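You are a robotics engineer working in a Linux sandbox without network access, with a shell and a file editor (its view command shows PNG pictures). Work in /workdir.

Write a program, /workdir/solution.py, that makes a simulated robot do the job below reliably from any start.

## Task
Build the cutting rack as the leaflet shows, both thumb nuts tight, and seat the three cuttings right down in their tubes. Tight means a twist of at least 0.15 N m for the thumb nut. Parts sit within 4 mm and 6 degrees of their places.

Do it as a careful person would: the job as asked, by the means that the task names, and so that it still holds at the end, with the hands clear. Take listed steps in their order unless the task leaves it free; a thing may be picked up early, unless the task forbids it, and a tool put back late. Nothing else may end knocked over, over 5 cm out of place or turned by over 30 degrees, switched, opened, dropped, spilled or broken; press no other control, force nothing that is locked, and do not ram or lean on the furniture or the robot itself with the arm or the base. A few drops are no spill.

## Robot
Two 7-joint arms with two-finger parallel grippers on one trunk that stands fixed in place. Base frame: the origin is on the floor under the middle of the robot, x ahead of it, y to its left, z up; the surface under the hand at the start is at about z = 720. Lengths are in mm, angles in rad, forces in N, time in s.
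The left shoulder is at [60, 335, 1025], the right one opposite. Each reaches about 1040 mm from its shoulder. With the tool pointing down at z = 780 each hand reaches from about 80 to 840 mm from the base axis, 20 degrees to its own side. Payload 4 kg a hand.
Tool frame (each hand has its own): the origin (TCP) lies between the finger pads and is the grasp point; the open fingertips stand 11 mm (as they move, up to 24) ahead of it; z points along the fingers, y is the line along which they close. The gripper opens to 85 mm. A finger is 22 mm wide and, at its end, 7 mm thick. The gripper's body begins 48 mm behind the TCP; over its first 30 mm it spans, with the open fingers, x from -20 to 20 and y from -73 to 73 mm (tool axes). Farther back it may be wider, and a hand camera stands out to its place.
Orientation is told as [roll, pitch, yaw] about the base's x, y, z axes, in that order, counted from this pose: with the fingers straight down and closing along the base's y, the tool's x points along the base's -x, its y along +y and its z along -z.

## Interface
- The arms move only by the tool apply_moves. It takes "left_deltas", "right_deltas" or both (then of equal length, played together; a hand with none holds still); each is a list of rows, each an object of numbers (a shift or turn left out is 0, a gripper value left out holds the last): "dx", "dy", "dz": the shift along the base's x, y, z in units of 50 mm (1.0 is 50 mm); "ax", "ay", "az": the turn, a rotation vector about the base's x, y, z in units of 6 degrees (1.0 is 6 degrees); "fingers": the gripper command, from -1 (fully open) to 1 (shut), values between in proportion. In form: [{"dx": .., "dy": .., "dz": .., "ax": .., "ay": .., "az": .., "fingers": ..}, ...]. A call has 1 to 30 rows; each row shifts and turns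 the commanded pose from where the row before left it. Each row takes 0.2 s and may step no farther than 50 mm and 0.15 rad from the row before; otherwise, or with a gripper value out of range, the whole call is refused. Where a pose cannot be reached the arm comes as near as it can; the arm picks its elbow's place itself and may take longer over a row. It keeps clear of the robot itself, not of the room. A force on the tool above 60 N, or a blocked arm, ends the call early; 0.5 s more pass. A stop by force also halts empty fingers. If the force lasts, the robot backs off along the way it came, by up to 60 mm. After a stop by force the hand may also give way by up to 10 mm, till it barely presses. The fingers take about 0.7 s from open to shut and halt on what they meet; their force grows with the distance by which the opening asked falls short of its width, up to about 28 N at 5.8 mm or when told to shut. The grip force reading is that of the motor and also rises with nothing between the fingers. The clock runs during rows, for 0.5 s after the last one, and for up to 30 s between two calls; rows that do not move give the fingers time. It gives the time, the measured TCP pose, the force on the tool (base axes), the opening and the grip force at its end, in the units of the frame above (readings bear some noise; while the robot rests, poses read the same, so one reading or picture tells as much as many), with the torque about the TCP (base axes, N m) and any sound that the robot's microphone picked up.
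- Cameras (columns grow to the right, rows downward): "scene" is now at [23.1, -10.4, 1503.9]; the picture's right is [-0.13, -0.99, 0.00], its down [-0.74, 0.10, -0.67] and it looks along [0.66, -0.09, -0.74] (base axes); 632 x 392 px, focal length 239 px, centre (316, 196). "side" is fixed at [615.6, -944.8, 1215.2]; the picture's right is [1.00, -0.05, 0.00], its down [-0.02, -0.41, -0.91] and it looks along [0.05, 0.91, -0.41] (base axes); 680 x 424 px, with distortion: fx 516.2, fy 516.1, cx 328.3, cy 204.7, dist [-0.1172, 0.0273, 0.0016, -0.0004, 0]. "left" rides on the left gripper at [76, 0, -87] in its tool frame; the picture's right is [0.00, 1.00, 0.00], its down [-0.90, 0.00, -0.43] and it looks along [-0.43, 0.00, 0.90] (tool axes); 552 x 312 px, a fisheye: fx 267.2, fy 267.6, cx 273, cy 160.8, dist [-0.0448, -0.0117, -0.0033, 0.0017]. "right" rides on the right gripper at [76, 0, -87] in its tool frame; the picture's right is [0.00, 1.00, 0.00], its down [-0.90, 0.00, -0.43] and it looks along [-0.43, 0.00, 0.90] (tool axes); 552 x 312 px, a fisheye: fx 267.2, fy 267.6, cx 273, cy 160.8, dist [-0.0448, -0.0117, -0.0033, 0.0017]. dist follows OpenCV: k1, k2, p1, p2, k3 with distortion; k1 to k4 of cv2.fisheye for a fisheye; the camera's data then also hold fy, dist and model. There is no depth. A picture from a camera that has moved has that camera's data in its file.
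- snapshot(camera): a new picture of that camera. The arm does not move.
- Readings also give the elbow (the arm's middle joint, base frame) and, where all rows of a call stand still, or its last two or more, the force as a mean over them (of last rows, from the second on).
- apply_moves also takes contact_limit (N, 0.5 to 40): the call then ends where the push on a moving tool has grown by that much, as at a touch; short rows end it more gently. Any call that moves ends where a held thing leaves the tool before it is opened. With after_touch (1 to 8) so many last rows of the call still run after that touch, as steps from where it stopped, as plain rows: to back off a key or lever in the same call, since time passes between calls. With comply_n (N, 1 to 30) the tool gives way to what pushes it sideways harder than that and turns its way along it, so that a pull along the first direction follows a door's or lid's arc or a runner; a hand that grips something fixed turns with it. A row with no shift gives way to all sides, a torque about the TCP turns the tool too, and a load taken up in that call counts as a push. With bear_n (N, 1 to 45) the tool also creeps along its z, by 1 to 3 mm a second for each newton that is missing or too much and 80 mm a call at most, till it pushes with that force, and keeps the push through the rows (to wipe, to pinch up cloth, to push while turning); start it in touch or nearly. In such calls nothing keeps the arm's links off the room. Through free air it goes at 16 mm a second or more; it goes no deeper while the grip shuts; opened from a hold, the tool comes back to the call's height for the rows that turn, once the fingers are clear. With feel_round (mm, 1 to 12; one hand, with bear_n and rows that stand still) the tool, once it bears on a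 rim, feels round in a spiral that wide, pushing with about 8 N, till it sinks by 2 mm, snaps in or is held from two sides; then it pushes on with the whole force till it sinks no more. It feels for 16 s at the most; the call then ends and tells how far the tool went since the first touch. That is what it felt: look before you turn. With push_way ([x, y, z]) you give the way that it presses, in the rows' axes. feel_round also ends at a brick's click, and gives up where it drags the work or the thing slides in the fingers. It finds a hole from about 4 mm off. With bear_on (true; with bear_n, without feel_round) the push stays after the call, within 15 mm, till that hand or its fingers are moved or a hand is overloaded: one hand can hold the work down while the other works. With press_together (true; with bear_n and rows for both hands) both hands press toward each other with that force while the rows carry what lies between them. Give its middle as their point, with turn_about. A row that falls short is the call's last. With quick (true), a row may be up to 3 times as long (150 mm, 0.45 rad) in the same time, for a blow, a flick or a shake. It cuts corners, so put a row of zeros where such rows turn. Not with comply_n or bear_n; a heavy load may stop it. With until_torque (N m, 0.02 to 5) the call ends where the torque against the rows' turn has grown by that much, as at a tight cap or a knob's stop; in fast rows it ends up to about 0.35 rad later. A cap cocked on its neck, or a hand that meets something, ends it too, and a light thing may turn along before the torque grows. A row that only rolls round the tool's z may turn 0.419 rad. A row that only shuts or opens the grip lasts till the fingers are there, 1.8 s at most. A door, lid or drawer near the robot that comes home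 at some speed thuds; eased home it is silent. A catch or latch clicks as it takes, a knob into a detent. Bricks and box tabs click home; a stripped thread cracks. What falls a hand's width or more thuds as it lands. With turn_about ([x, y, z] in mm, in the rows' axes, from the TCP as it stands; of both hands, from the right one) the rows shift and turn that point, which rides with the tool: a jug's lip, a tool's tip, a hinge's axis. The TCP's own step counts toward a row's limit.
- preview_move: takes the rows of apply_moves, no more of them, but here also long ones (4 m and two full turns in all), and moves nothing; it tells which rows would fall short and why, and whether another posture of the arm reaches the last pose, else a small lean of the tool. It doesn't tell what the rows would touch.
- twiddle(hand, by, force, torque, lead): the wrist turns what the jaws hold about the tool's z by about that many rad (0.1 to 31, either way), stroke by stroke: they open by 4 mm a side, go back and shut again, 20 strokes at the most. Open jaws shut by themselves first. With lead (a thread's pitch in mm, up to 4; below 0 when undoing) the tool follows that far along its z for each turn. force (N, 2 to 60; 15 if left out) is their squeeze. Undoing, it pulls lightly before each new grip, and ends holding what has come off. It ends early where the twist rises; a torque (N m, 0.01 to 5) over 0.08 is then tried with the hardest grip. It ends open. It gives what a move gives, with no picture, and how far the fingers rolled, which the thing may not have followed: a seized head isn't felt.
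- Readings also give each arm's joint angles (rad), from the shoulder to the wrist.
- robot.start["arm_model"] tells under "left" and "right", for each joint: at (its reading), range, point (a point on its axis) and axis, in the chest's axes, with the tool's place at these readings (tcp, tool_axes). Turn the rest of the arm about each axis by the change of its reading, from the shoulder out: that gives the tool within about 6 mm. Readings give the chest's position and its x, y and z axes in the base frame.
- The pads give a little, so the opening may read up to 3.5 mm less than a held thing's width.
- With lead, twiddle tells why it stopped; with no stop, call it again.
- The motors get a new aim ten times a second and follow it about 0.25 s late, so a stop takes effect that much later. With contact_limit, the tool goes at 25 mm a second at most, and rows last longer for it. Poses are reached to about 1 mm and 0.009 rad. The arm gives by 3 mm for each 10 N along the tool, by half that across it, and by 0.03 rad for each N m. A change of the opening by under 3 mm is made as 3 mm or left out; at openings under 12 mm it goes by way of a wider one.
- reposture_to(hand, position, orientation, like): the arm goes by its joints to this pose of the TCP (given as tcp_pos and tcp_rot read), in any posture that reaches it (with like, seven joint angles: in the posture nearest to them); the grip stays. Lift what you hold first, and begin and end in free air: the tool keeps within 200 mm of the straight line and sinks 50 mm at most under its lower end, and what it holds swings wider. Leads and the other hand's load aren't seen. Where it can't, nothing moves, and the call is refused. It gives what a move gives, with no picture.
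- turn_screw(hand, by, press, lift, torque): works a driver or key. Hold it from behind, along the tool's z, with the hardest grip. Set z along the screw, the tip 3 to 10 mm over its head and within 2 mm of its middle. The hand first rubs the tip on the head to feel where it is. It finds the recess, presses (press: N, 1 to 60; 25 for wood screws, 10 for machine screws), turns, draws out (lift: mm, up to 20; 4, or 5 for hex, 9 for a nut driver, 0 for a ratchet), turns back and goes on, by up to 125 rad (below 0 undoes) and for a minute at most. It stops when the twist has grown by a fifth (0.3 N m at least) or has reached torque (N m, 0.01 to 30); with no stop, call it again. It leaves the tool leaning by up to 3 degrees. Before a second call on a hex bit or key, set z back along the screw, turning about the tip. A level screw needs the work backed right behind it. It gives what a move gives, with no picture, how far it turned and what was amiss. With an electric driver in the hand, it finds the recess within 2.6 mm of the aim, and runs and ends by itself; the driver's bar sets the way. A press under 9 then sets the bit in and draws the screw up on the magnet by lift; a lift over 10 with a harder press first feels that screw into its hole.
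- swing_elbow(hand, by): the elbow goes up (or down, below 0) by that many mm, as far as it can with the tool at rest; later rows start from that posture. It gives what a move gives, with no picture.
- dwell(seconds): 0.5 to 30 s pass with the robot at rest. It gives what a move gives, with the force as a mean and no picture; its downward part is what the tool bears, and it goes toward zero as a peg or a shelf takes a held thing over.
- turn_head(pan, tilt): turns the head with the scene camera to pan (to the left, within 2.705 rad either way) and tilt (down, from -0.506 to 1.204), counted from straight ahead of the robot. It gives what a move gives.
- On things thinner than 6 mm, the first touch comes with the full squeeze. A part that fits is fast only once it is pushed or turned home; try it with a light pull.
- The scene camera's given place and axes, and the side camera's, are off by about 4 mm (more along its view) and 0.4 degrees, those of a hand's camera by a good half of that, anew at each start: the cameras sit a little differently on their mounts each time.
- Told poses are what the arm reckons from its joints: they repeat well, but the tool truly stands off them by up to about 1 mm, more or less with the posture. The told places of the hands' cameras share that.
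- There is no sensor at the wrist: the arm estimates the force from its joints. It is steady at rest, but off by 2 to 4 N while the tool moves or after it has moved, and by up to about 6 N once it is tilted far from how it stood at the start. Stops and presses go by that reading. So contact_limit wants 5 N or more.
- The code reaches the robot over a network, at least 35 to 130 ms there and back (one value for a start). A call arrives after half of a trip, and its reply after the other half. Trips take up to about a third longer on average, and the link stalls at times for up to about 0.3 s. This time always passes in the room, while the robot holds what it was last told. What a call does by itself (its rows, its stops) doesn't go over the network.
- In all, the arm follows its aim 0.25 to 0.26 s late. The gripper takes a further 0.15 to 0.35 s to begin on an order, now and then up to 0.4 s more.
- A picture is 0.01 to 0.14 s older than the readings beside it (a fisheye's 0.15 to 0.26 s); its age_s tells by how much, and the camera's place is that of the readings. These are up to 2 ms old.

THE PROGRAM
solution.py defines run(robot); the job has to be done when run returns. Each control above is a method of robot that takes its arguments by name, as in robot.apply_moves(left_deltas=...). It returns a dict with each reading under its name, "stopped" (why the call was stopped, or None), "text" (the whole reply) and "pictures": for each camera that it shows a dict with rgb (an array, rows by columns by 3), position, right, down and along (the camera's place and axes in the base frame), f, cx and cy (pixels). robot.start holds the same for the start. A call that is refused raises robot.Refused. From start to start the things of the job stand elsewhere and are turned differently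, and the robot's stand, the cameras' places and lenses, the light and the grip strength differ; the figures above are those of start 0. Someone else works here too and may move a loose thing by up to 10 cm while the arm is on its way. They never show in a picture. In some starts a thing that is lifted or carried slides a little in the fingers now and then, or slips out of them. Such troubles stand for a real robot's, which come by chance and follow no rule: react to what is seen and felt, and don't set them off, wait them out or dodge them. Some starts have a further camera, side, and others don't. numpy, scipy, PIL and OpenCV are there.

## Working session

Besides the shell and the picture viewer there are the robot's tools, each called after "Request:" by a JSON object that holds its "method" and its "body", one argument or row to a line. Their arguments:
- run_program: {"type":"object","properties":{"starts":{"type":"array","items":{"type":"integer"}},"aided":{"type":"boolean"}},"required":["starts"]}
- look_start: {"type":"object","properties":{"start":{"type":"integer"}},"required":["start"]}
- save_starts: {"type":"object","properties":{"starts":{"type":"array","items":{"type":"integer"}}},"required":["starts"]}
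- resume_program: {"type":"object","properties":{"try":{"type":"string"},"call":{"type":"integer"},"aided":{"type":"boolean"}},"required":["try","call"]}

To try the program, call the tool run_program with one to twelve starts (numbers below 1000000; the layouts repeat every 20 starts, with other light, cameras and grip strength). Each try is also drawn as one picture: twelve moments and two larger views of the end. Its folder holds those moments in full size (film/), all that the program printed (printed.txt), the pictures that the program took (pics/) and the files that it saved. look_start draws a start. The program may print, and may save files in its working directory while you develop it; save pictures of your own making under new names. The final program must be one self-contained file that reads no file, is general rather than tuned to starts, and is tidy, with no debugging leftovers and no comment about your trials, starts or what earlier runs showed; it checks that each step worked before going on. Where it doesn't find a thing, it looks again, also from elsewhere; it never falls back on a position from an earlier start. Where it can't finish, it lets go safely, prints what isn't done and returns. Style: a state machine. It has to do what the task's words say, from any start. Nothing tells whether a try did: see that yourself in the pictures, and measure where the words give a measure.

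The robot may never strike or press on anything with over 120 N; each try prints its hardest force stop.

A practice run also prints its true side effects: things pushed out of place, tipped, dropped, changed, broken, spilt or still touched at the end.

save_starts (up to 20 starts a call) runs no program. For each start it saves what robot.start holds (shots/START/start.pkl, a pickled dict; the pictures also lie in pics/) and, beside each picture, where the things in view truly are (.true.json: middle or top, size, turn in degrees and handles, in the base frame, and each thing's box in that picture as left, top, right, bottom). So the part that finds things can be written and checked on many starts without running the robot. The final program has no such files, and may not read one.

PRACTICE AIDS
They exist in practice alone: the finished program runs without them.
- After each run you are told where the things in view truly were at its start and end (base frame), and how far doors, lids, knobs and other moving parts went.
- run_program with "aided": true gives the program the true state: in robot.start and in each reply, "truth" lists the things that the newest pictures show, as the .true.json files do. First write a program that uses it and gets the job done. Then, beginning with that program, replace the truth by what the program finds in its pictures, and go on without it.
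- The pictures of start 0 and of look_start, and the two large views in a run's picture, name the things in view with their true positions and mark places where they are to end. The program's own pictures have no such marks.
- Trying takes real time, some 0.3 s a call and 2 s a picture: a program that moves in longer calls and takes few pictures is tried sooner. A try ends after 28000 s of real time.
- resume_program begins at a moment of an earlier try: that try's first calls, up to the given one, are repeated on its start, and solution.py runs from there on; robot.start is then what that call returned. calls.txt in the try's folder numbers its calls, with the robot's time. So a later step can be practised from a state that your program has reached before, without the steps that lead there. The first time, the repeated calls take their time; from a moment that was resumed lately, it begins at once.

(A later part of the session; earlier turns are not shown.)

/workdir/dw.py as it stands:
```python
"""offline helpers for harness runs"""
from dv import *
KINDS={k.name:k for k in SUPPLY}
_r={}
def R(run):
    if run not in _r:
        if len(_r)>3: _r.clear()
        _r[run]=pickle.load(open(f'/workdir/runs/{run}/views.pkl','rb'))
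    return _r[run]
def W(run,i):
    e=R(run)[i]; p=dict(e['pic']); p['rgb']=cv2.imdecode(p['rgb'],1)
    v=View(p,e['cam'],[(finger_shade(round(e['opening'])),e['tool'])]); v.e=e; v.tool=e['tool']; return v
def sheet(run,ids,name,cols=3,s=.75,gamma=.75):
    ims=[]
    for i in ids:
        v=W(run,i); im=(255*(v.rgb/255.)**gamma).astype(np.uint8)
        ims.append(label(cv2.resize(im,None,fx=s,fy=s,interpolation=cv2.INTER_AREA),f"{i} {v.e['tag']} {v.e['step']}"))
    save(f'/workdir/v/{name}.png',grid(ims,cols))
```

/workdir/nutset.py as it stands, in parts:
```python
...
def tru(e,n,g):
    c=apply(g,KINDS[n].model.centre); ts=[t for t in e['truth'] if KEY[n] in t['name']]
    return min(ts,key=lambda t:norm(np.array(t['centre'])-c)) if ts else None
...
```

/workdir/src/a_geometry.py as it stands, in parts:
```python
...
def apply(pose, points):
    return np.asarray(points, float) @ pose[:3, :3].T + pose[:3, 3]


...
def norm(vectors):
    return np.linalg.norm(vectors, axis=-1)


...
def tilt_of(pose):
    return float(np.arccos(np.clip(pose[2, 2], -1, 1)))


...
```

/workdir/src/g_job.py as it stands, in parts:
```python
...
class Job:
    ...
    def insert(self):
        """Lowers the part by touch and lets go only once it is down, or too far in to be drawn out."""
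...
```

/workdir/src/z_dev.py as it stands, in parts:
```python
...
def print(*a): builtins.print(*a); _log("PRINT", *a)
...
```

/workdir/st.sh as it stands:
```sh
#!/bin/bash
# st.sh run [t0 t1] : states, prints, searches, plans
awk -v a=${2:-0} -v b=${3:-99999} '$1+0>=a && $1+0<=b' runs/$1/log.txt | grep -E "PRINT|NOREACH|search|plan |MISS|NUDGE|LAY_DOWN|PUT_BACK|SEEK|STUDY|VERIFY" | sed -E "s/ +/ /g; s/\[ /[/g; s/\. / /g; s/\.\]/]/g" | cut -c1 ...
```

Request:
{"method": "run_program", "body": {
  "starts": [120,121,122,123,124,125,126,127,128,129],
  "aided": true
}}

```text
start 120: the program ran to its end; ended at 1298 s after 639 calls; force stops 0; side effects: cuttings ivy on the floor; picture: runs/043_start120/film.png
truly, at the start (base frame, mm): rack upright middle [703.0, 235.0, 777.0], turned -90.0 degrees; rack upright middle [703.0, 160.0, 777.0], turned -90.0 degrees; tube rail middle [848.0, -75.0, 749.0], turned -90.0 degrees; rooting tube middle [698.0, -290.0, 778.0], turned -90.0 degrees; rooting tube middle [698.0, -359.0, 778.0], turned -90.0 degrees; rooting tube middle [698.0, -428.0, 778.0], turned -90.0 degrees; ivy cutting middle [612.0, -363.0, 779.0], turned -90.0 degrees; nerve plant cutting middle [613.0, -432.0, 775.0], turned -90.0 degrees; peperomia cutting middle [615.0, -296.0, 780.0], turned -90.0 degrees; thumb nut middle [608.0, 235.0, 739.0], turned -90.0 degrees; thumb nut middle [608.0, 160.0, 739.0], turned -90.0 degrees; cutting rack base middle [718.0, -75.0, 742.0], turned -90.0 degrees; cutting rack board middle [728.0, -75.0, 749.0], turned -90.0 degrees
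truly, at the end (base frame, mm): rack upright middle [718.0, 16.0, 783.0], turned 91.0 degrees; rack upright middle [718.0, -164.0, 783.0], turned -89.0 degrees; tube rail middle [719.0, -75.0, 815.0], turned -90.0 degrees; rooting tube middle [718.0, -28.0, 793.0], turned -88.0 degrees; rooting tube middle [718.0, -75.0, 793.0], turned -52.0 degrees; rooting tube middle [629.0, -49.0, 744.0], turned 178.0 degrees; ivy cutting middle [761.0, -1073.0, 14.0], turned 101.0 degrees; nerve plant cutting middle [718.0, -74.0, 835.0], turned -90.0 degrees; peperomia cutting middle [615.0, -296.0, 780.0], turned -94.0 degrees; thumb nut middle [718.0, 16.0, 833.0], turned -75.0 degrees; thumb nut middle [718.0, -164.0, 833.0], turned -100.0 degrees
left upright: dropped by the harness
left upright: the arm fell short
left upright: the part is not where it was seen
right thumb nut: dropped by the harness
left tube: dropped by the harness
left tube: a closer look does not show the part
left tube: a closer look does not show the part
middle tube: dropped by the harness
right tube: dropped by the harness
right tube: the part lies a little differently
right tube: the part lies a little differently
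right tube: the part lies a little differently
right tube: the part lies a little differently
right tube: the arm fell short
right tube: the robot refused reposture_to: it found no way there; nothing moved
right tube: the arm fell short
right tube: the part lies a little differently
HARNESS SKIPS right tube
green cutting: dropped by the harness
green cutting: the part and the rack can't both be made out
green cutting: the part and the rack can't both be made out
green cutting: the part and the rack can't both be made out
green cutting: the part is not where it was seen
green cutting: the part is not in sight
green cutting: the part is not in sight
HARNESS SKIPS green cutting
g: the arm fell short
The rack is built, both nuts are tight and the cuttings are seated.

start 121: the program ran to its end; ended at 1740 s after 761 calls; force stops 0; side effects: none; picture: runs/043_start121/film.png
truly, at the start (base frame, mm): rack upright middle [703.0, 235.0, 777.0], turned -90.0 degrees; rack upright middle [703.0, 160.0, 777.0], turned -90.0 degrees; tube rail middle [848.0, -75.0, 749.0], turned -90.0 degrees; rooting tube middle [698.0, -290.0, 778.0], turned -90.0 degrees; rooting tube middle [698.0, -359.0, 778.0], turned -90.0 degrees; rooting tube middle [698.0, -428.0, 778.0], turned -90.0 degrees; ivy cutting middle [612.0, -363.0, 779.0], turned -90.0 degrees; nerve plant cutting middle [613.0, -432.0, 775.0], turned -90.0 degrees; peperomia cutting middle [615.0, -296.0, 780.0], turned -90.0 degrees; thumb nut middle [608.0, 235.0, 739.0], turned -90.0 degrees; thumb nut middle [608.0, 160.0, 739.0], turned -90.0 degrees; plant guide card middle [524.0, -881.0, 829.0], turned -158.0 degrees; clip jar lid middle [474.0, -965.0, 879.0], turned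 to 220.0 degrees (shut 0.0, open 220.0); plastic beaker middle [379.0, -944.0, 801.0], turned 180.0 degrees; plant guide card middle [107.0, -883.0, 829.0], turned -174.0 degrees; marble pebble middle [319.0, -953.0, 768.0], turned 7.0 degrees
truly, at the end (base frame, mm): rack upright middle [718.0, 14.0, 783.0], turned -90.0 degrees; rack upright middle [718.0, -166.0, 783.0], turned -90.0 degrees; tube rail middle [719.0, -75.0, 815.0], turned -90.0 degrees; rooting tube middle [719.0, -121.0, 793.0], turned 19.0 degrees; rooting tube middle [719.0, -30.0, 793.0], turned -60.0 degrees; rooting tube middle [719.0, -75.0, 793.0], turned -60.0 degrees; ivy cutting middle [719.0, -28.0, 839.0], turned -117.0 degrees; nerve plant cutting middle [667.0, -334.0, 745.0], turned 168.0 degrees; peperomia cutting middle [721.0, -121.0, 840.0], turned -70.0 degrees; thumb nut middle [718.0, 14.0, 833.0], turned -113.0 degrees; thumb nut middle [718.0, -165.0, 833.0], turned -102.0 degrees
truly, parts that move: clip jar lid turns from 0 (shut) to 220 (open) degrees: 220 at the start, 220 to 220 on the way, 220 at the end
left upright: dropped by the harness
rail: dropped by the harness
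left thumb nut: dropped by the harness
left tube: dropped by the harness
left tube: the part lies a little differently
right tube: the part lies a little differently
right tube: dropped by the harness
green cutting: the fingers shut at 25.5 mm
green cutting: dropped by the harness
green cutting: the part lies a little differently
pink cutting: dropped by the harness
pink cutting: there is no room to take hold of the part
pink cutting: there is no room to take hold of the part
pink cutting: there is no room to take hold of the part
pink cutting: there is no room to take hold of the part
pink cutting: there is no room to take hold of the part
pink cutting: there is no room to take hold of the part
pink cutting: there is no room to take hold of the part
HARNESS SKIPS pink cutting
yellow cutting: dropped by the harness
g: the rack was leaning
The rack is built, both nuts are tight and the cuttings are seated.

start 122: the program ran to its end; ended at 1371 s after 590 calls; force stops 0; side effects: cuttings pink on the floor; picture: runs/043_start122/film.png
truly, at the start (base frame, mm): rack upright middle [703.0, 235.0, 777.0], turned -90.0 degrees; rack upright middle [703.0, 160.0, 777.0], turned -90.0 degrees; tube rail middle [848.0, -75.0, 749.0], turned -90.0 degrees; rooting tube middle [698.0, -290.0, 778.0], turned -90.0 degrees; rooting tube middle [698.0, -359.0, 778.0], turned -90.0 degrees; rooting tube middle [698.0, -428.0, 778.0], turned -90.0 degrees; ivy cutting middle [612.0, -363.0, 779.0], turned -90.0 degrees; nerve plant cutting middle [613.0, -432.0, 775.0], turned -90.0 degrees; peperomia cutting middle [615.0, -296.0, 780.0], turned -90.0 degrees; thumb nut middle [608.0, 235.0, 739.0], turned -90.0 degrees; thumb nut middle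 [608.0, 160.0, 739.0], turned -90.0 degrees; cutting rack base middle [718.0, -75.0, 742.0], turned -90.0 degrees; cutting rack board middle [728.0, -75.0, 749.0], turned -90.0 degrees
truly, at the end (base frame, mm): rack upright middle [719.0, 16.0, 783.0], turned -89.0 degrees; rack upright middle [719.0, -165.0, 783.0], turned -90.0 degrees; tube rail middle [719.0, -75.0, 815.0], turned -90.0 degrees; rooting tube middle [618.0, -44.0, 744.0], turned -179.0 degrees; rooting tube middle [719.0, -74.0, 793.0], turned -60.0 degrees; rooting tube middle [720.0, -121.0, 793.0], turned -44.0 degrees; ivy cutting middle [612.0, -363.0, 779.0], turned -90.0 degrees; nerve plant cutting middle [87.0, 413.0, 11.0], turned 50.0 degrees; peperomia cutting middle [722.0, -120.0, 840.0], turned -68.0 degrees; thumb nut middle [719.0, 16.0, 833.0], turned -105.0 degrees; thumb nut middle [719.0, -165.0, 833.0], turned -17.0 degrees
left upright: dropped by the harness
rail: dropped by the harness
right thumb nut: dropped by the harness
left tube: dropped by the harness
left tube: the part lies a little differently
left tube: there is no room to take hold of the part
left tube: the part lies a little differently
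left tube: the part lies a little differently
left tube: the part lies a little differently
left tube: the part lies a little differently
left tube: the part lies a little differently
HARNESS SKIPS left tube
pink cutting: dropped by the harness
pink cutting: there is no room to take hold of the part
pink cutting: there is no room to take hold of the part
pink cutting: the part is not where it was seen
pink cutting: the part is not in sight
pink cutting: the part is not in sight
pink cutting: the part is not in sight
pink cutting: the part is not in sight
HARNESS SKIPS pink cutting
yellow cutting: dropped by the harness
g: the rack was leaning
The rack is built, both nuts are tight and the cuttings are seated.

start 123: the program ran to its end; ended at 1254 s after 423 calls; force stops 0; side effects: none; picture: runs/043_start123/film.png
truly, at the start (base frame, mm): rack upright middle [703.0, 235.0, 777.0], turned -90.0 degrees; rack upright middle [703.0, 160.0, 777.0], turned -90.0 degrees; tube rail middle [848.0, -75.0, 749.0], turned -90.0 degrees; rooting tube middle [698.0, -290.0, 778.0], turned -90.0 degrees; rooting tube middle [698.0, -359.0, 778.0], turned -90.0 degrees; rooting tube middle [698.0, -428.0, 778.0], turned -90.0 degrees; ivy cutting middle [612.0, -363.0, 779.0], turned -90.0 degrees; nerve plant cutting middle [613.0, -432.0, 775.0], turned -90.0 degrees; peperomia cutting middle [615.0, -296.0, 780.0], turned -90.0 degrees; thumb nut middle [608.0, 235.0, 739.0], turned -90.0 degrees; thumb nut middle [608.0, 160.0, 739.0], turned -90.0 degrees; cutting rack base middle [718.0, -75.0, 742.0], turned -90.0 degrees; cutting rack board middle [728.0, -75.0, 749.0], turned -90.0 degrees
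truly, at the end (base frame, mm): rack upright middle [612.0, -43.0, 739.0], turned -170.0 degrees; rack upright middle [718.0, -165.0, 783.0], turned -90.0 degrees; tube rail middle [848.0, -75.0, 749.0], turned -90.0 degrees; rooting tube middle [698.0, -290.0, 778.0], turned -90.0 degrees; rooting tube middle [698.0, -359.0, 778.0], turned -90.0 degrees; rooting tube middle [698.0, -428.0, 778.0], turned -90.0 degrees; ivy cutting middle [612.0, -363.0, 779.0], turned -90.0 degrees; nerve plant cutting middle [613.0, -432.0, 775.0], turned -90.0 degrees; peperomia cutting middle [615.0, -296.0, 780.0], turned -90.0 degrees; thumb nut middle [608.0, 235.0, 739.0], turned -90.0 degrees; thumb nut middle [608.0, 160.0, 739.0], turned -90.0 degrees
left upright: dropped by the harness
left upright: there is no room to take hold of the part
left upright: there is no room to take hold of the part
left upright: there is no room to take hold of the part
left upright: there is no room to take hold of the part
left upright: there is no room to take hold of the part
left upright: there is no room to take hold of the part
left upright: there is no room to take hold of the part
left upright: there is no room to take hold of the part
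left upright: there is no room to take hold of the part
left upright: there is no room to take hold of the part
left upright: there is no room to take hold of the part
Not done: left upright, rail, right thumb nut, left thumb nut, left tube, middle tube, right tube, green cutting, pink cutting, yellow cutting.

start 124: the program ran to its end; ended at 279 s after 151 calls; force stops 0; side effects: none; picture: runs/043_start124/film.png
truly, at the start (base frame, mm): rack upright middle [703.0, 235.0, 777.0], turned -90.0 degrees; rack upright middle [703.0, 160.0, 777.0], turned -90.0 degrees; tube rail middle [848.0, -75.0, 749.0], turned -90.0 degrees; rooting tube middle [698.0, -290.0, 778.0], turned -90.0 degrees; rooting tube middle [698.0, -359.0, 778.0], turned -90.0 degrees; rooting tube middle [698.0, -428.0, 778.0], turned -90.0 degrees; ivy cutting middle [612.0, -363.0, 779.0], turned -90.0 degrees; nerve plant cutting middle [613.0, -432.0, 775.0], turned -90.0 degrees; peperomia cutting middle [615.0, -296.0, 780.0], turned -90.0 degrees; thumb nut middle [608.0, 235.0, 739.0], turned -90.0 degrees; thumb nut middle [608.0, 160.0, 739.0], turned -90.0 degrees; cutting rack base middle [718.0, -75.0, 742.0], turned -90.0 degrees; cutting rack board middle [728.0, -75.0, 749.0], turned -90.0 degrees
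truly, at the end (base frame, mm): rack upright middle [843.0, 228.0, 758.0], turned -91.0 degrees; rack upright middle [718.0, -164.0, 783.0], turned -90.0 degrees; tube rail middle [848.0, -75.0, 749.0], turned -90.0 degrees; rooting tube middle [698.0, -290.0, 778.0], turned -90.0 degrees; rooting tube middle [698.0, -359.0, 778.0], turned -90.0 degrees; rooting tube middle [698.0, -428.0, 778.0], turned -90.0 degrees; ivy cutting middle [612.0, -363.0, 779.0], turned -90.0 degrees; nerve plant cutting middle [613.0, -432.0, 775.0], turned -90.0 degrees; peperomia cutting middle [615.0, -296.0, 780.0], turned -90.0 degrees; thumb nut middle [608.0, 235.0, 739.0], turned -90.0 degrees; thumb nut middle [608.0, 160.0, 739.0], turned -90.0 degrees
left upright: dropped by the harness
left upright: the part does not go in
left upright: the part does not go in
left upright: the part does not go in
left upright: the part lies a little differently
left upright: the fingers shut at 0.0 mm
left upright: the part lies a little differently
left upright: the fingers shut at 0.0 mm
left upright: the part lies a little differently
left upright: the fingers shut at 0.0 mm
left upright: the part is not where it was seen
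Not done: left upright, rail, right thumb nut, left thumb nut, left tube, middle tube, right tube, green cutting, pink cutting, yellow cutting.

start 125: the program ran to its end; ended at 2033 s after 928 calls; force stops 0; side effects: none; picture: runs/043_start125/film.png
truly, at the start (base frame, mm): rack upright middle [703.0, 235.0, 777.0], turned -90.0 degrees; rack upright middle [703.0, 160.0, 777.0], turned -90.0 degrees; tube rail middle [848.0, -75.0, 749.0], turned -90.0 degrees; rooting tube middle [698.0, -290.0, 778.0], turned -90.0 degrees; rooting tube middle [698.0, -359.0, 778.0], turned -90.0 degrees; rooting tube middle [698.0, -428.0, 778.0], turned -90.0 degrees; ivy cutting middle [612.0, -362.0, 779.0], turned -90.0 degrees; nerve plant cutting middle [613.0, -432.0, 775.0], turned -90.0 degrees; peperomia cutting middle [615.0, -295.0, 780.0], turned -90.0 degrees; thumb nut middle [608.0, 235.0, 739.0], turned -90.0 degrees; thumb nut middle [608.0, 160.0, 739.0], turned -90.0 degrees
truly, at the end (base frame, mm): rack upright middle [719.0, 16.0, 783.0], turned -90.0 degrees; rack upright middle [713.0, -165.0, 797.0], turned -88.0 degrees; tube rail middle [717.0, -73.0, 823.0], turned -92.0 degrees; rooting tube middle [618.0, -39.0, 744.0], turned 90.0 degrees; rooting tube middle [718.0, -74.0, 793.0], turned -58.0 degrees; rooting tube middle [620.0, -14.0, 759.0], turned -159.0 degrees; ivy cutting middle [612.0, -362.0, 779.0], turned -90.0 degrees; nerve plant cutting middle [718.0, -72.0, 835.0], turned -82.0 degrees; peperomia cutting middle [615.0, -294.0, 780.0], turned -62.0 degrees; thumb nut middle [719.0, 16.0, 833.0], turned -105.0 degrees; thumb nut middle [714.0, -160.0, 847.0], turned -103.0 degrees
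rail: dropped by the harness
right thumb nut: dropped by the harness
left tube: dropped by the harness
left tube: the part lies a little differently
left tube: the part lies a little differently
left tube: the part lies a little differently
left tube: the part lies a little differently
HARNESS SKIPS left tube
right tube: dropped by the harness
right tube: the part lies a little differently
right tube: the part lies a little differently
right tube: the part lies a little differently
right tube: the part is not where it was seen
right tube: the part lies a little differently
right tube: the part lies a little differently
HARNESS SKIPS right tube
pink cutting: the part lies a little differently
pink cutting: dropped by the harness
pink cutting: there is no room to take hold of the part
pink cutting: there is no room to take hold of the part
pink cutting: there is no room to take hold of the part
pink cutting: the part does not sit in its place
pink cutting: the part does not sit in its place
pink cutting: the part does not sit in its place
HARNESS SKIPS pink cutting
g: the rack was leaning
g: the rack was leaning
g: the rack was leaning
g: the rack was leaning
g: the rack was leaning
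g: the rack was leaning
g: the rack was leaning
g: the rack was leaning
g: the arm fell short
g: the rack was leaning
g: the rack was leaning
g: the rack was leaning
Not done: all the parts were fitted, but the rack does not stand as it should.

start 126: the program ran to its end; ended at 832 s after 298 calls; force stops 0; side effects: none; picture: runs/043_start126/film.png
truly, at the start (base frame, mm): rack upright middle [703.0, 235.0, 777.0], turned -90.0 degrees; rack upright middle [703.0, 160.0, 777.0], turned -90.0 degrees; tube rail middle [848.0, -75.0, 749.0], turned -90.0 degrees; rooting tube middle [698.0, -290.0, 778.0], turned -90.0 degrees; rooting tube middle [698.0, -359.0, 778.0], turned -90.0 degrees; rooting tube middle [698.0, -428.0, 778.0], turned -90.0 degrees; ivy cutting middle [612.0, -363.0, 779.0], turned -90.0 degrees; nerve plant cutting middle [613.0, -432.0, 775.0], turned -90.0 degrees; peperomia cutting middle [615.0, -296.0, 780.0], turned -90.0 degrees; thumb nut middle [608.0, 235.0, 739.0], turned -90.0 degrees; thumb nut middle [608.0, 160.0, 739.0], turned -90.0 degrees; cutting rack base middle [718.0, -75.0, 742.0], turned -90.0 degrees; cutting rack board middle [728.0, -75.0, 749.0], turned -90.0 degrees
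truly, at the end (base frame, mm): rack upright middle [773.0, 115.0, 739.0], turned 88.0 degrees; rack upright middle [718.0, -164.0, 783.0], turned -90.0 degrees; tube rail middle [848.0, -75.0, 749.0], turned -90.0 degrees; rooting tube middle [698.0, -290.0, 778.0], turned -90.0 degrees; rooting tube middle [698.0, -359.0, 778.0], turned -90.0 degrees; rooting tube middle [698.0, -428.0, 778.0], turned -90.0 degrees; ivy cutting middle [612.0, -363.0, 779.0], turned -90.0 degrees; nerve plant cutting middle [613.0, -432.0, 775.0], turned -90.0 degrees; peperomia cutting middle [615.0, -296.0, 780.0], turned -90.0 degrees; thumb nut middle [608.0, 235.0, 739.0], turned -90.0 degrees; thumb nut middle [608.0, 160.0, 739.0], turned -90.0 degrees
right upright: dropped by the harness
left upright: dropped by the harness
left upright: the part does not go in
left upright: the arm fell short
left upright: stopped in row 2 (left hand): the arm was blocked; the commanded pose is now the measured one
left upright: the part is not where it was seen
left upright: there is no room to take hold of the part
left upright: there is no room to take hold of the part
left upright: there is no room to take hold of the part
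left upright: there is no room to take hold of the part
left upright: there is no room to take hold of the part
left upright: there is no room to take hold of the part
Not done: left upright, rail, right thumb nut, left thumb nut, left tube, middle tube, right tube, green cutting, pink cutting, yellow cutting.

start 127: the program ran to its end; ended at 1688 s after 761 calls; force stops 0; side effects: cuttings tube2 broken; picture: runs/043_start127/film.png
truly, at the start (base frame, mm): rack upright middle [703.0, 235.0, 777.0], turned -90.0 degrees; rack upright middle [703.0, 160.0, 777.0], turned -90.0 degrees; tube rail middle [848.0, -75.0, 749.0], turned -90.0 degrees; rooting tube middle [698.0, -290.0, 778.0], turned -90.0 degrees; rooting tube middle [698.0, -359.0, 778.0], turned -90.0 degrees; rooting tube middle [698.0, -428.0, 778.0], turned -90.0 degrees; ivy cutting middle [612.0, -362.0, 779.0], turned -90.0 degrees; nerve plant cutting middle [613.0, -432.0, 775.0], turned -90.0 degrees; peperomia cutting middle [615.0, -295.0, 780.0], turned -90.0 degrees; thumb nut middle [608.0, 235.0, 739.0], turned -90.0 degrees; thumb nut middle [608.0, 160.0, 739.0], turned -90.0 degrees; cutting rack base middle [718.0, -75.0, 742.0], turned -90.0 degrees; cutting rack board middle [728.0, -75.0, 749.0], turned -90.0 degrees
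truly, at the end (base frame, mm): rack upright middle [719.0, 15.0, 783.0], turned -89.0 degrees; rack upright middle [719.0, -165.0, 783.0], turned -89.0 degrees; tube rail middle [719.0, -76.0, 815.0], turned -90.0 degrees; rooting tube middle [623.0, -35.0, 744.0], turned 90.0 degrees; rooting tube middle [719.0, -75.0, 793.0], turned -64.0 degrees; rooting tube middle [-28134.0, -7351.0, -59957.0], turned -1.0 degrees; ivy cutting middle [612.0, -362.0, 779.0], turned -90.0 degrees; nerve plant cutting middle [718.0, -74.0, 835.0], turned -47.0 degrees; peperomia cutting middle [615.0, -295.0, 780.0], turned -90.0 degrees; thumb nut middle [719.0, 15.0, 833.0], turned -103.0 degrees; thumb nut middle [719.0, -165.0, 833.0], turned 67.0 degrees
rail: dropped by the harness
right thumb nut: dropped by the harness
right thumb nut: the part lies a little differently
right thumb nut: there is no room to take hold of the part
right thumb nut: the arm fell short
right thumb nut: the part does not sit in its place
left thumb nut: dropped by the harness
left tube: dropped by the harness
left tube: the part lies a little differently
left tube: the part lies a little differently
left tube: something is in the way of the fingers
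left tube: the part lies a little differently
left tube: the part lies a little differently
left tube: the part lies a little differently
left tube: the part lies a little differently
HARNESS SKIPS left tube
middle tube: dropped by the harness
right tube: dropped by the harness
right tube: the part lies a little differently
right tube: the part lies a little differently
right tube: the part lies a little differently
right tube: the part lies a little differently
right tube: the part lies a little differently
right tube: the part lies a little differently
HARNESS SKIPS right tube
pink cutting: dropped by the harness
pink cutting: there is no room to take hold of the part
pink cutting: there is no room to take hold of the part
g: the rack was leaning
The rack is built, both nuts are tight and the cuttings are seated.

start 128: the program ran to its end; ended at 648 s after 235 calls; force stops 0; side effects: none; picture: runs/043_start128/film.png
truly, at the start (base frame, mm): rack upright middle [703.0, 235.0, 777.0], turned -90.0 degrees; rack upright middle [703.0, 160.0, 777.0], turned -90.0 degrees; tube rail middle [848.0, -75.0, 749.0], turned -90.0 degrees; rooting tube middle [698.0, -290.0, 778.0], turned -90.0 degrees; rooting tube middle [698.0, -359.0, 778.0], turned -90.0 degrees; rooting tube middle [698.0, -428.0, 778.0], turned -90.0 degrees; ivy cutting middle [612.0, -362.0, 779.0], turned -90.0 degrees; nerve plant cutting middle [613.0, -432.0, 775.0], turned -90.0 degrees; peperomia cutting middle [615.0, -295.0, 780.0], turned -90.0 degrees; thumb nut middle [608.0, 235.0, 739.0], turned -90.0 degrees; thumb nut middle [608.0, 160.0, 739.0], turned -90.0 degrees; plant guide card middle [525.0, -881.0, 829.0], turned -158.0 degrees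; clip jar lid middle [475.0, -965.0, 879.0], turned to 220.0 degrees (shut 0.0, open 220.0); plastic beaker middle [379.0, -944.0, 801.0], turned -180.0 degrees; marble pebble middle [320.0, -953.0, 768.0], turned 7.0 degrees; plant guide card middle [107.0, -883.0, 829.0], turned -174.0 degrees
truly, at the end (base frame, mm): rack upright middle [731.0, 77.0, 739.0], turned 28.0 degrees; rack upright middle [719.0, -180.0, 783.0], turned -90.0 degrees; tube rail middle [848.0, -89.0, 749.0], turned -90.0 degrees; rooting tube middle [699.0, -304.0, 778.0], turned -90.0 degrees; rooting tube middle [699.0, -373.0, 778.0], turned -90.0 degrees; rooting tube middle [699.0, -442.0, 778.0], turned -90.0 degrees; ivy cutting middle [614.0, -376.0, 779.0], turned -90.0 degrees; nerve plant cutting middle [614.0, -446.0, 775.0], turned -90.0 degrees; peperomia cutting middle [617.0, -309.0, 780.0], turned -90.0 degrees; thumb nut middle [608.0, 221.0, 739.0], turned -90.0 degrees; thumb nut middle [608.0, 146.0, 739.0], turned -90.0 degrees
truly, parts that move: clip jar lid turns from 0 (shut) to 220 (open) degrees: 220 at the start, 220 to 220 on the way, 220 at the end
left upright: dropped by the harness
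left upright: the part and the rack can't both be made out
left upright: the arm fell short
left upright: the arm fell short
left upright: the part slipped out of the fingers
left upright: there is no room to take hold of the part
left upright: there is no room to take hold of the part
left upright: there is no room to take hold of the part
left upright: there is no room to take hold of the part
left upright: the robot refused reposture_to: it found no way there; nothing moved
left upright: there is no room to take hold of the part
Not done: left upright, rail, right thumb nut, left thumb nut, left tube, middle tube, right tube, green cutting, pink cutting, yellow cutting.

start 129: the program ran to its end; ended at 750 s after 276 calls; force stops 0; side effects: none; picture: runs/043_start129/film.png
truly, at the start (base frame, mm): rack upright middle [703.0, 235.0, 777.0], turned -90.0 degrees; rack upright middle [703.0, 160.0, 777.0], turned -90.0 degrees; tube rail middle [848.0, -75.0, 749.0], turned -90.0 degrees; rooting tube middle [698.0, -290.0, 778.0], turned -90.0 degrees; rooting tube middle [698.0, -359.0, 778.0], turned -90.0 degrees; rooting tube middle [698.0, -428.0, 778.0], turned -90.0 degrees; ivy cutting middle [612.0, -363.0, 779.0], turned -90.0 degrees; nerve plant cutting middle [613.0, -432.0, 775.0], turned -90.0 degrees; peperomia cutting middle [615.0, -296.0, 780.0], turned -90.0 degrees; thumb nut middle [608.0, 235.0, 739.0], turned -90.0 degrees; thumb nut middle [608.0, 160.0, 739.0], turned -90.0 degrees; cutting rack base middle [718.0, -75.0, 742.0], turned -90.0 degrees; cutting rack board middle [728.0, -75.0, 749.0], turned -90.0 degrees
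truly, at the end (base frame, mm): rack upright middle [648.0, 67.0, 749.0], turned 12.0 degrees; rack upright middle [716.0, -116.0, 783.0], turned 90.0 degrees; tube rail middle [845.0, -25.0, 749.0], turned -89.0 degrees; rooting tube middle [697.0, -240.0, 778.0], turned -91.0 degrees; rooting tube middle [696.0, -309.0, 778.0], turned -90.0 degrees; rooting tube middle [696.0, -378.0, 778.0], turned -90.0 degrees; ivy cutting middle [611.0, -312.0, 779.0], turned -90.0 degrees; nerve plant cutting middle [612.0, -382.0, 775.0], turned -90.0 degrees; peperomia cutting middle [614.0, -245.0, 780.0], turned -90.0 degrees; thumb nut middle [605.0, 285.0, 739.0], turned -90.0 degrees; thumb nut middle [605.0, 210.0, 739.0], turned -90.0 degrees
right upright: dropped by the harness
left upright: dropped by the harness
left upright: the part and the rack can't both be made out
left upright: the arm fell short
left upright: the arm fell short
left upright: the part slipped out of the fingers
left upright: there is no room to take hold of the part
left upright: there is no room to take hold of the part
left upright: there is no room to take hold of the part
left upright: there is no room to take hold of the part
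left upright: there is no room to take hold of the part
Not done: left upright, rail, right thumb nut, left thumb nut, left tube, middle tube, right tube, green cutting, pink cutting, yellow cutting.
```

```bash
cd /workdir; for n in 123 124 126; do echo "== $n"; W=190 ./st.sh 043_start$n 100 | grep -v -E "SEEK|STUDY|NUDGE|MISS" | head -22; done
```

```text
== 123
 114.0 PRINT left upright: dropped by the harness
 132.6 search upright 4 42.7s 0.72 [799 89 760] t103; 0.05 [727 18 762] t86; 0.03 [707 226 780] t2 TRUE [800.0, 89.0, 758.0] err [-0.6 -0.2 2 ] yaw -90.0 tilt 103
 170.6 search upright 4 52.1s 0.76 [800 89 758] t103 TRUE [800.0, 89.0, 758.0] err [-0.1 -0.3 -0.1] yaw -90.0 tilt 103
 201.7 PRINT left upright: there is no room to take hold of the part
 232.1 search upright 4 32.4s 0.47 [798 50 742] t96; 0.22 [524 -462 755] t56; 0.03 [729 19 759] t90; 0.01 [704 233 779] t1 TRUE [798.0, 49.0, 743.0] err [0.1 0.8 -0.6] yaw -180.0 tilt 98
 271.9 search upright 4 38.5s 0.54 [798 49 743] t97 TRUE [798.0, 49.0, 743.0] err [-0 -0 0.4] yaw -180.0 tilt 98
 302.4 PRINT left upright: there is no room to take hold of the part
 328.4 search upright 4 58.6s 0.61 [786 76 739] t90; 0.39 [798 -42 768] t46; 0.37 [819 -66 769] t47; 0.15 [738 24 772] t53 TRUE [787.0, 75.0, 739.0] err [-1.2 0.7 0.3] yaw 180.0 tilt 90
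 368.6 search upright 4 27.9s 0.50 [786 74 739] t90 TRUE [787.0, 75.0, 739.0] err [-0.6 -0.5 -0.3] yaw 180.0 tilt 90
 400.3 PRINT left upright: there is no room to take hold of the part
 427.7 search upright 4 44.0s 0.62 [782 107 741] t91; 0.23 [842 -77 770] t42; 0.10 [933 162 743] t72; 0.06 [709 14 785] t1 TRUE [783.0, 107.0, 739.0] err [-0.8 -0.1 1.7] yaw -180.0 tilt 90
 467.6 search upright 4 55.3s 0.50 [782 106 739] t90 TRUE [783.0, 107.0, 739.0] err [-0.5 -0.5 -0.3] yaw -180.0 tilt 90
 502.4 PRINT left upright: there is no room to take hold of the part
 537.7 search upright 4 24.8s 0.51 [752 99 740] t90; 0.17 [529 -450 756] t44; 0.16 [724 29 785] t39; 0.02 [699 233 780] t0 TRUE [753.0, 99.0, 739.0] err [-0.8 0.3 1.5] yaw -180.0 tilt 90
 579.6 search upright 4 39.3s 0.48 [752 98 739] t90 TRUE [753.0, 99.0, 739.0] err [-0.7 -0.8 -0.3] yaw -180.0 tilt 90
 612.3 PRINT left upright: there is no room to take hold of the part
 643.7 search upright 4 37.0s 0.71 [722 92 740] t90; 0.40 [798 -49 768] t47; 0.15 [711 20 765] t61; 0.03 [703 234 779] t1 TRUE [723.0, 91.0, 739.0] err [-0.7 0.6 0.6] yaw -180.0 tilt 90
 702.6 search upright 4 19.5s 0.46 [722 91 738] t90 TRUE [723.0, 91.0, 739.0] err [-0.5 -0.3 -1 ] yaw -180.0 tilt 90
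 735.7 PRINT left upright: there is no room to take hold of the part
 768.2 search upright 4 22.5s 0.59 [691 98 740] t91; 0.09 [935 162 740] t76; 0.06 [709 13 786] t0; 0.04 [706 226 779] t1 TRUE [692.0, 97.0, 739.0] err [-0.9 0.7 0.5] yaw -180.0 tilt 90
 806.5 search upright 4 19.6s 0.49 [691 96 739] t90 TRUE [692.0, 97.0, 739.0] err [-0.7 -0.5 -0.3] yaw -180.0 tilt 90
 860.5 PRINT left upright: there is no room to take hold of the part
== 124
 111.7 PRINT left upright: dropped by the harness
 140.4 PRINT left upright: the part does not go in
 171.5 PRINT left upright: the part does not go in
 197.0 PRINT left upright: the part does not go in
 197.0 PUT_BACK left upright
 197.0 LAY_DOWN left upright
 206.2 plan left 0.10 [697.8 234 810.8] [48 -0 -88] [712.8 15.6 801.9] [48 -0 -88] w 14 goal [718.4 15.6 752.5] ruled out [0, 0]
 210.3 PRINT left upright: the part lies a little differently
 210.3 plan left 0.10 [691.3 233.3 810.8] [52 2 -85] [712.8 15.6 801.9] [48 -0 -88] w 14 goal [718.4 15.6 752.5] ruled out [0, 0]
 222.1 PRINT left upright: the fingers shut at 0.0 mm
 222.1 plan left 0.23 [683.4 231.9 808.5] [77 2 -63] [709.9 15.6 799.7] [72 -0 -70] w 14 goal [718.4 15.6 752.5] ruled out [0, 1]
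 225.1 PRINT left upright: the part lies a little differently
 225.1 plan left 0.24 [672.9 230.9 807.4] [77 3 -63] [709.9 15.6 799.7] [72 -0 -70] w 14 goal [718.4 15.6 752.5] ruled out [0, 1]
 236.7 PRINT left upright: the fingers shut at 0.0 mm
 242.7 plan right 0.39 [671.4 230.4 808.1] [67 4 -74] [711.7 15.6 801.3] [56 -0 -83] w 14 goal [718.4 15.6 752.5] ruled out [0, 2]
 251.1 PRINT left upright: the part lies a little differently
 251.1 plan right 0.33 [666.6 230.1 807.4] [59 6 -80] [712.8 15.6 801.9] [48 -0 -88] w 14 goal [718.4 15.6 752.5] ruled out [0, 2]
 262.3 PRINT left upright: the fingers shut at 0.0 mm
 269.9 plan left 0.26 [672.6 228.6 810.6] [29 8 -95] [716.1 15.6 803.1] [20 -0 -98] w 14 goal [718.4 15.6 752.5] ruled out [1, 2]
 274.1 PRINT left upright: the part is not where it was seen
 279.2 PRINT Not done: left upright, rail, right thumb nut, left thumb nut, left tube, middle tube, right tube, green cutting, pink cutting, yellow cutting.
== 126
 104.0 plan left 0.10 [698.3 235.7 794.6] [48 -0 -88] [713.4 15.4 801.6] [48 -0 -88] w 14 goal [719.1 15.3 752.2] ruled out [0, 0]
 122.8 PRINT left upright: dropped by the harness
 149.3 PRINT left upright: the part does not go in
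 158.8 PRINT left upright: the arm fell short
 161.7 PRINT left upright: stopped in row 2 (left hand): the arm was blocked; the commanded pose is now the measured one
 161.7 PUT_BACK left upright
 161.7 LAY_DOWN left upright
 169.3 plan left 0.21 [696.1 230.5 825.1] [72 -2 -69] [710.6 15.4 799.4] [72 -0 -70] w 14 goal [719.1 15.3 752.2] ruled out [0, 2]
 172.8 PRINT left upright: the part is not where it was seen
 192.2 search upright 4 55.0s 0.74 [706 244 751] t91; 0.02 [728 19 758] t91 TRUE [706.0, 244.0, 751.0] err [0.2 -0.5 0.3] yaw -3.0 tilt 90
 231.6 search upright 4 37.3s 0.72 [706 244 751] t90; 0.23 [710 252 738] t88 TRUE [706.0, 244.0, 751.0] err [0.1 -0.3 0.3] yaw -3.0 tilt 90
 265.3 PRINT left upright: there is no room to take hold of the part
 297.3 search upright 4 34.2s 0.75 [734 237 750] t90; 0.02 [729 19 759] t89 TRUE [734.0, 237.0, 749.0] err [0.4 0.2 1.1] yaw 0.0 tilt 90
 336.5 search upright 4 58.8s 0.76 [734 237 751] t90 TRUE [734.0, 237.0, 749.0] err [0.4 0.3 1.7] yaw 0.0 tilt 90
 370.6 PRINT left upright: there is no room to take hold of the part
 401.6 search upright 4 33.3s 0.80 [758 233 739] t90; 0.13 [706 235 776] t1; 0.04 [728 19 758] t91 TRUE [758.0, 233.0, 739.0] err [0.2 0 0.3] yaw 94.0 tilt 90
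 454.3 search upright 4 28.3s 0.69 [758 233 739] t90; 0.12 [711 218 777] t1 TRUE [758.0, 233.0, 739.0] err [-0 0.3 0.2] yaw 94.0 tilt 90
 488.6 PRINT left upright: there is no room to take hold of the part
 514.8 search upright 4 63.4s 0.84 [784 215 739] t90; 0.04 [708 225 777] t1; 0.03 [728 22 762] t90 TRUE [784.0, 215.0, 739.0] err [0.4 -0.3 -0 ] yaw 89.0 tilt 90
 556.1 search upright 4 21.9s 0.74 [784 215 739] t90 TRUE [784.0, 215.0, 739.0] err [-0.3 0.1 -0.1] yaw 89.0 tilt 90
 589.0 PRINT left upright: there is no room to take hold of the part
 619.0 search upright 4 48.3s 0.74 [782 183 739] t90; 0.02 [725 20 784] t2; 0.02 [695 234 776] t2 TRUE [781.0, 183.0, 739.0] err [0.8 0.3 -0 ] yaw 89.0 tilt 90
```

```bash
cd /workdir && cat > /tmp/slides.py <<'E'
import sys,os,glob; sys.path.insert(0,'/workdir')
from nutset import *
n=Counter()
for d in sorted(glob.glob('/workdir/runs/0[34]*/views.pkl')+glob.glob('/workdir/runs/02[45]*/views.pkl')):
    run=d.split('/')[-2]
    if run[:3] in('043','027','028','025'): continue
    r=R(run)
    for i,e in enumerate(r):
        if e['tag']=='align' and r[i-1]['tag']=='approach' and e['fits'] and e['truth']:
            name,g,p,sup,spr=e['fits'][0]
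            if name not in KINDS: continue
            t=tru(e,name,g)
            if t is None: continue
            c=apply(g,KINDS[name].model.centre); n[name.split()[-1]]+=1
            d=np.array(t['centre'])-c
            if 'cutting' in name: d[2]+={'g':2,'p':6,'y':1}[name[0]]
            if norm(d)>4 or abs(t['tilt']-np.degrees(tilt_of(g)))>4 and name!='rail':
                best=max(e['fits'][:2],key=lambda f:f[3]+0.08*(f is e['fits'][0]))
                print(run,i,name,'slid',d.round(0),'tilt',t['tilt'],'w',e['opening'],'| fit err',(apply(best[2],KINDS[name].model.centre)-t['centre']).round(0),f"sup {best[3]:.2f}")
print(n)
E
python3 /tmp/slides.py; grep -c "slipped out" runs/0[34][0-2]*/printed.txt runs/03[3-9]*/printed.txt | grep -v ":0"; grep -h "slipped out" runs/0[34][0-2]*/printed.txt runs/03[3-9]*/printed.txt | sort | uniq -c
```

```text
024_start0 46 pink cutting slid [-1.  1.  4.] tilt 3 w 24.4 | fit err [ 2. -1.  4.] sup 0.63
024_start0 51 yellow cutting slid [2. 0. 8.] tilt 6 w 25.6 | fit err [-1. -0. -0.] sup 0.64
024_start1 55 yellow cutting slid [3. 1. 9.] tilt 6 w 24.8 | fit err [-1.  0.  0.] sup 0.69
030_start23 57 yellow cutting slid [3. 1. 6.] tilt 7 w 24.7 | fit err [-1. -0.  1.] sup 0.70
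030_start26 57 tube slid [-2. -0. -4.] tilt 5 w 23.1 | fit err [4. 1. 2.] sup 0.88
030_start27 72 yellow cutting slid [3. 0. 5.] tilt 5 w 24.3 | fit err [-2.  0. -0.] sup 0.69
030_start29 15 upright slid [  1.   0. -10.] tilt 8 w 14.1 | fit err [-0. -0. -0.] sup 0.84
030_start29 46 tube slid [-2. -2. -4.] tilt 2 w 24.0 | fit err [2. 2. 0.] sup 0.83
030_start29 54 pink cutting slid [0. 0. 4.] tilt 2 w 25.3 | fit err [ 1. -0.  4.] sup 0.66
030_start29 58 yellow cutting slid [4. 1. 5.] tilt 3 w 24.9 | fit err [-2. -0.  0.] sup 0.70
030_start31 52 yellow cutting slid [ 2. -0.  1.] tilt 5 w 25.7 | fit err [-1.  1.  3.] sup 0.61
030_start32 7 upright slid [-0.  1. -7.] tilt 3 w 14.0 | fit err [ 0. -1.  1.] sup 0.79
035_start22 83 yellow cutting slid [2. 2. 5.] tilt 8 w 26.0 | fit err [-0. -3. -2.] sup 0.49
035_start26 15 upright slid [  1.  -0. -14.] tilt 8 w 13.9 | fit err [-0.  0. -1.] sup 0.77
035_start26 59 yellow cutting slid [3. 2. 4.] tilt 9 w 26.1 | fit err [-2. -3.  1.] sup 0.38
035_start28 55 yellow cutting slid [3. 1. 3.] tilt 7 w 25.6 | fit err [-4. -1.  4.] sup 0.59
035_start32 48 pink cutting slid [1. 2. 4.] tilt 4 w 24.5 | fit err [ 1. -2.  5.] sup 0.62
035_start32 106 yellow cutting slid [3. 2. 3.] tilt 10 w 25.9 | fit err [-1. -3.  2.] sup 0.50
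040_start21 61 yellow cutting slid [3. 2. 3.] tilt 7 w 25.5 | fit err [-1. -1.  1.] sup 0.56
040_start24 33 tube slid [-0.  1. -8.] tilt 1 w 24.1 | fit err [1. 0. 2.] sup 0.83
040_start24 50 yellow cutting slid [-1.  3.  4.] tilt 9 w 25.9 | fit err [ 2. -3. -3.] sup 0.45
040_start25 56 yellow cutting slid [2. 2. 4.] tilt 8 w 25.9 | fit err [-1. -3.  1.] sup 0.43
040_start26 33 tube slid [-2.  0. -4.] tilt 2 w 23.1 | fit err [ 1. -1.  1.] sup 0.82
040_start26 59 yellow cutting slid [3. 1. 4.] tilt 8 w 25.1 | fit err [-6. -1.  6.] sup 0.61
040_start28 69 yellow cutting slid [4. 2. 4.] tilt 8 w 24.8 | fit err [-4. -1.  4.] sup 0.64
041_start20 49 yellow cutting slid [3. 4. 3.] tilt 9 w 25.6 | fit err [-1. -3.  1.] sup 0.73
041_start20 52 yellow cutting slid [0. 2. 5.] tilt 2 w 25.0 | fit err [-0. -2. -0.] sup 0.76
041_start25 45 pink cutting slid [-1.  1.  5.] tilt 3 w 24.8 | fit err [ 1. -1.  4.] sup 0.81
041_start25 50 yellow cutting slid [3. 2. 4.] tilt 9 w 25.6 | fit err [-2. -1.  1.] sup 0.78
041_start26 53 yellow cutting slid [2. 3. 4.] tilt 8 w 25.1 | fit err [-1. -2.  1.] sup 0.80
041_start28 54 yellow cutting slid [2. 3. 2.] tilt 7 w 26.5 | fit err [-0. -3.  1.] sup 0.49
042_start100 49 yellow cutting slid [2. 1. 5.] tilt 2 w 24.8 | fit err [-2. -1.  0.] sup 0.83
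042_start101 114 yellow cutting slid [3. 0. 5.] tilt 1 w 24.8 | fit err [-2. -0.  0.] sup 0.81
042_start102 51 yellow cutting slid [3. 2. 3.] tilt 8 w 25.2 | fit err [-2. -1.  1.] sup 0.82
042_start103 51 yellow cutting slid [5. 1. 3.] tilt 9 w 25.3 | fit err [-2. -0.  1.] sup 0.85
042_start104 79 yellow cutting slid [3. 1. 5.] tilt 2 w 24.8 | fit err [-1. -1. -1.] sup 0.83
042_start105 58 yellow cutting slid [4. 2. 5.] tilt 2 w 24.8 | fit err [-2. -2. -0.] sup 0.83
042_start106 57 yellow cutting slid [1. 1. 7.] tilt 2 w 25.2 | fit err [-1. -1. -1.] sup 0.80
042_start107 7 upright slid [ 1.  1. -9.] tilt 1 w 14.1 | fit err [-3. -0.  7.] sup 0.63
042_start107 64 yellow cutting slid [4. 3. 3.] tilt 8 w 25.3 | fit err [-2. -2.  2.] sup 0.84
042_start108 53 yellow cutting slid [4. 3. 5.] tilt 9 w 24.8 | fit err [-2. -2.  1.] sup 0.85
042_start109 49 yellow cutting slid [2. 0. 4.] tilt 2 w 24.8 | fit err [-2. -0.  0.] sup 0.75
042_start110 57 yellow cutting slid [3. 0. 5.] tilt 3 w 24.8 | fit err [-2.  0. -0.] sup 0.85
042_start111 11 upright slid [  3.  -2. -26.] tilt 5 w 14.4 | fit err [-2.  2. 27.] sup 0.46
042_start111 62 yellow cutting slid [3. 2. 4.] tilt 8 w 25.2 | fit err [-2. -1.  1.] sup 0.84
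Counter({'tube': 112, 'cutting': 101, 'upright': 82, 'nut': 80, 'rail': 40})
runs/030_start27/printed.txt:1
runs/040_start26/printed.txt:1
runs/042_start101/printed.txt:1
runs/042_start104/printed.txt:2
runs/042_start106/printed.txt:1
runs/042_start107/printed.txt:1
runs/042_start111/printed.txt:1
runs/035_start20/printed.txt:1
      1 green cutting: the part slipped out of the fingers
      1 left thumb nut: the part slipped out of the fingers
      1 left upright: the part slipped out of the fingers
      4 rail: the part slipped out of the fingers
      1 right thumb nut: the part slipped out of the fingers
      1 yellow cutting: the part slipped out of the fingers
```

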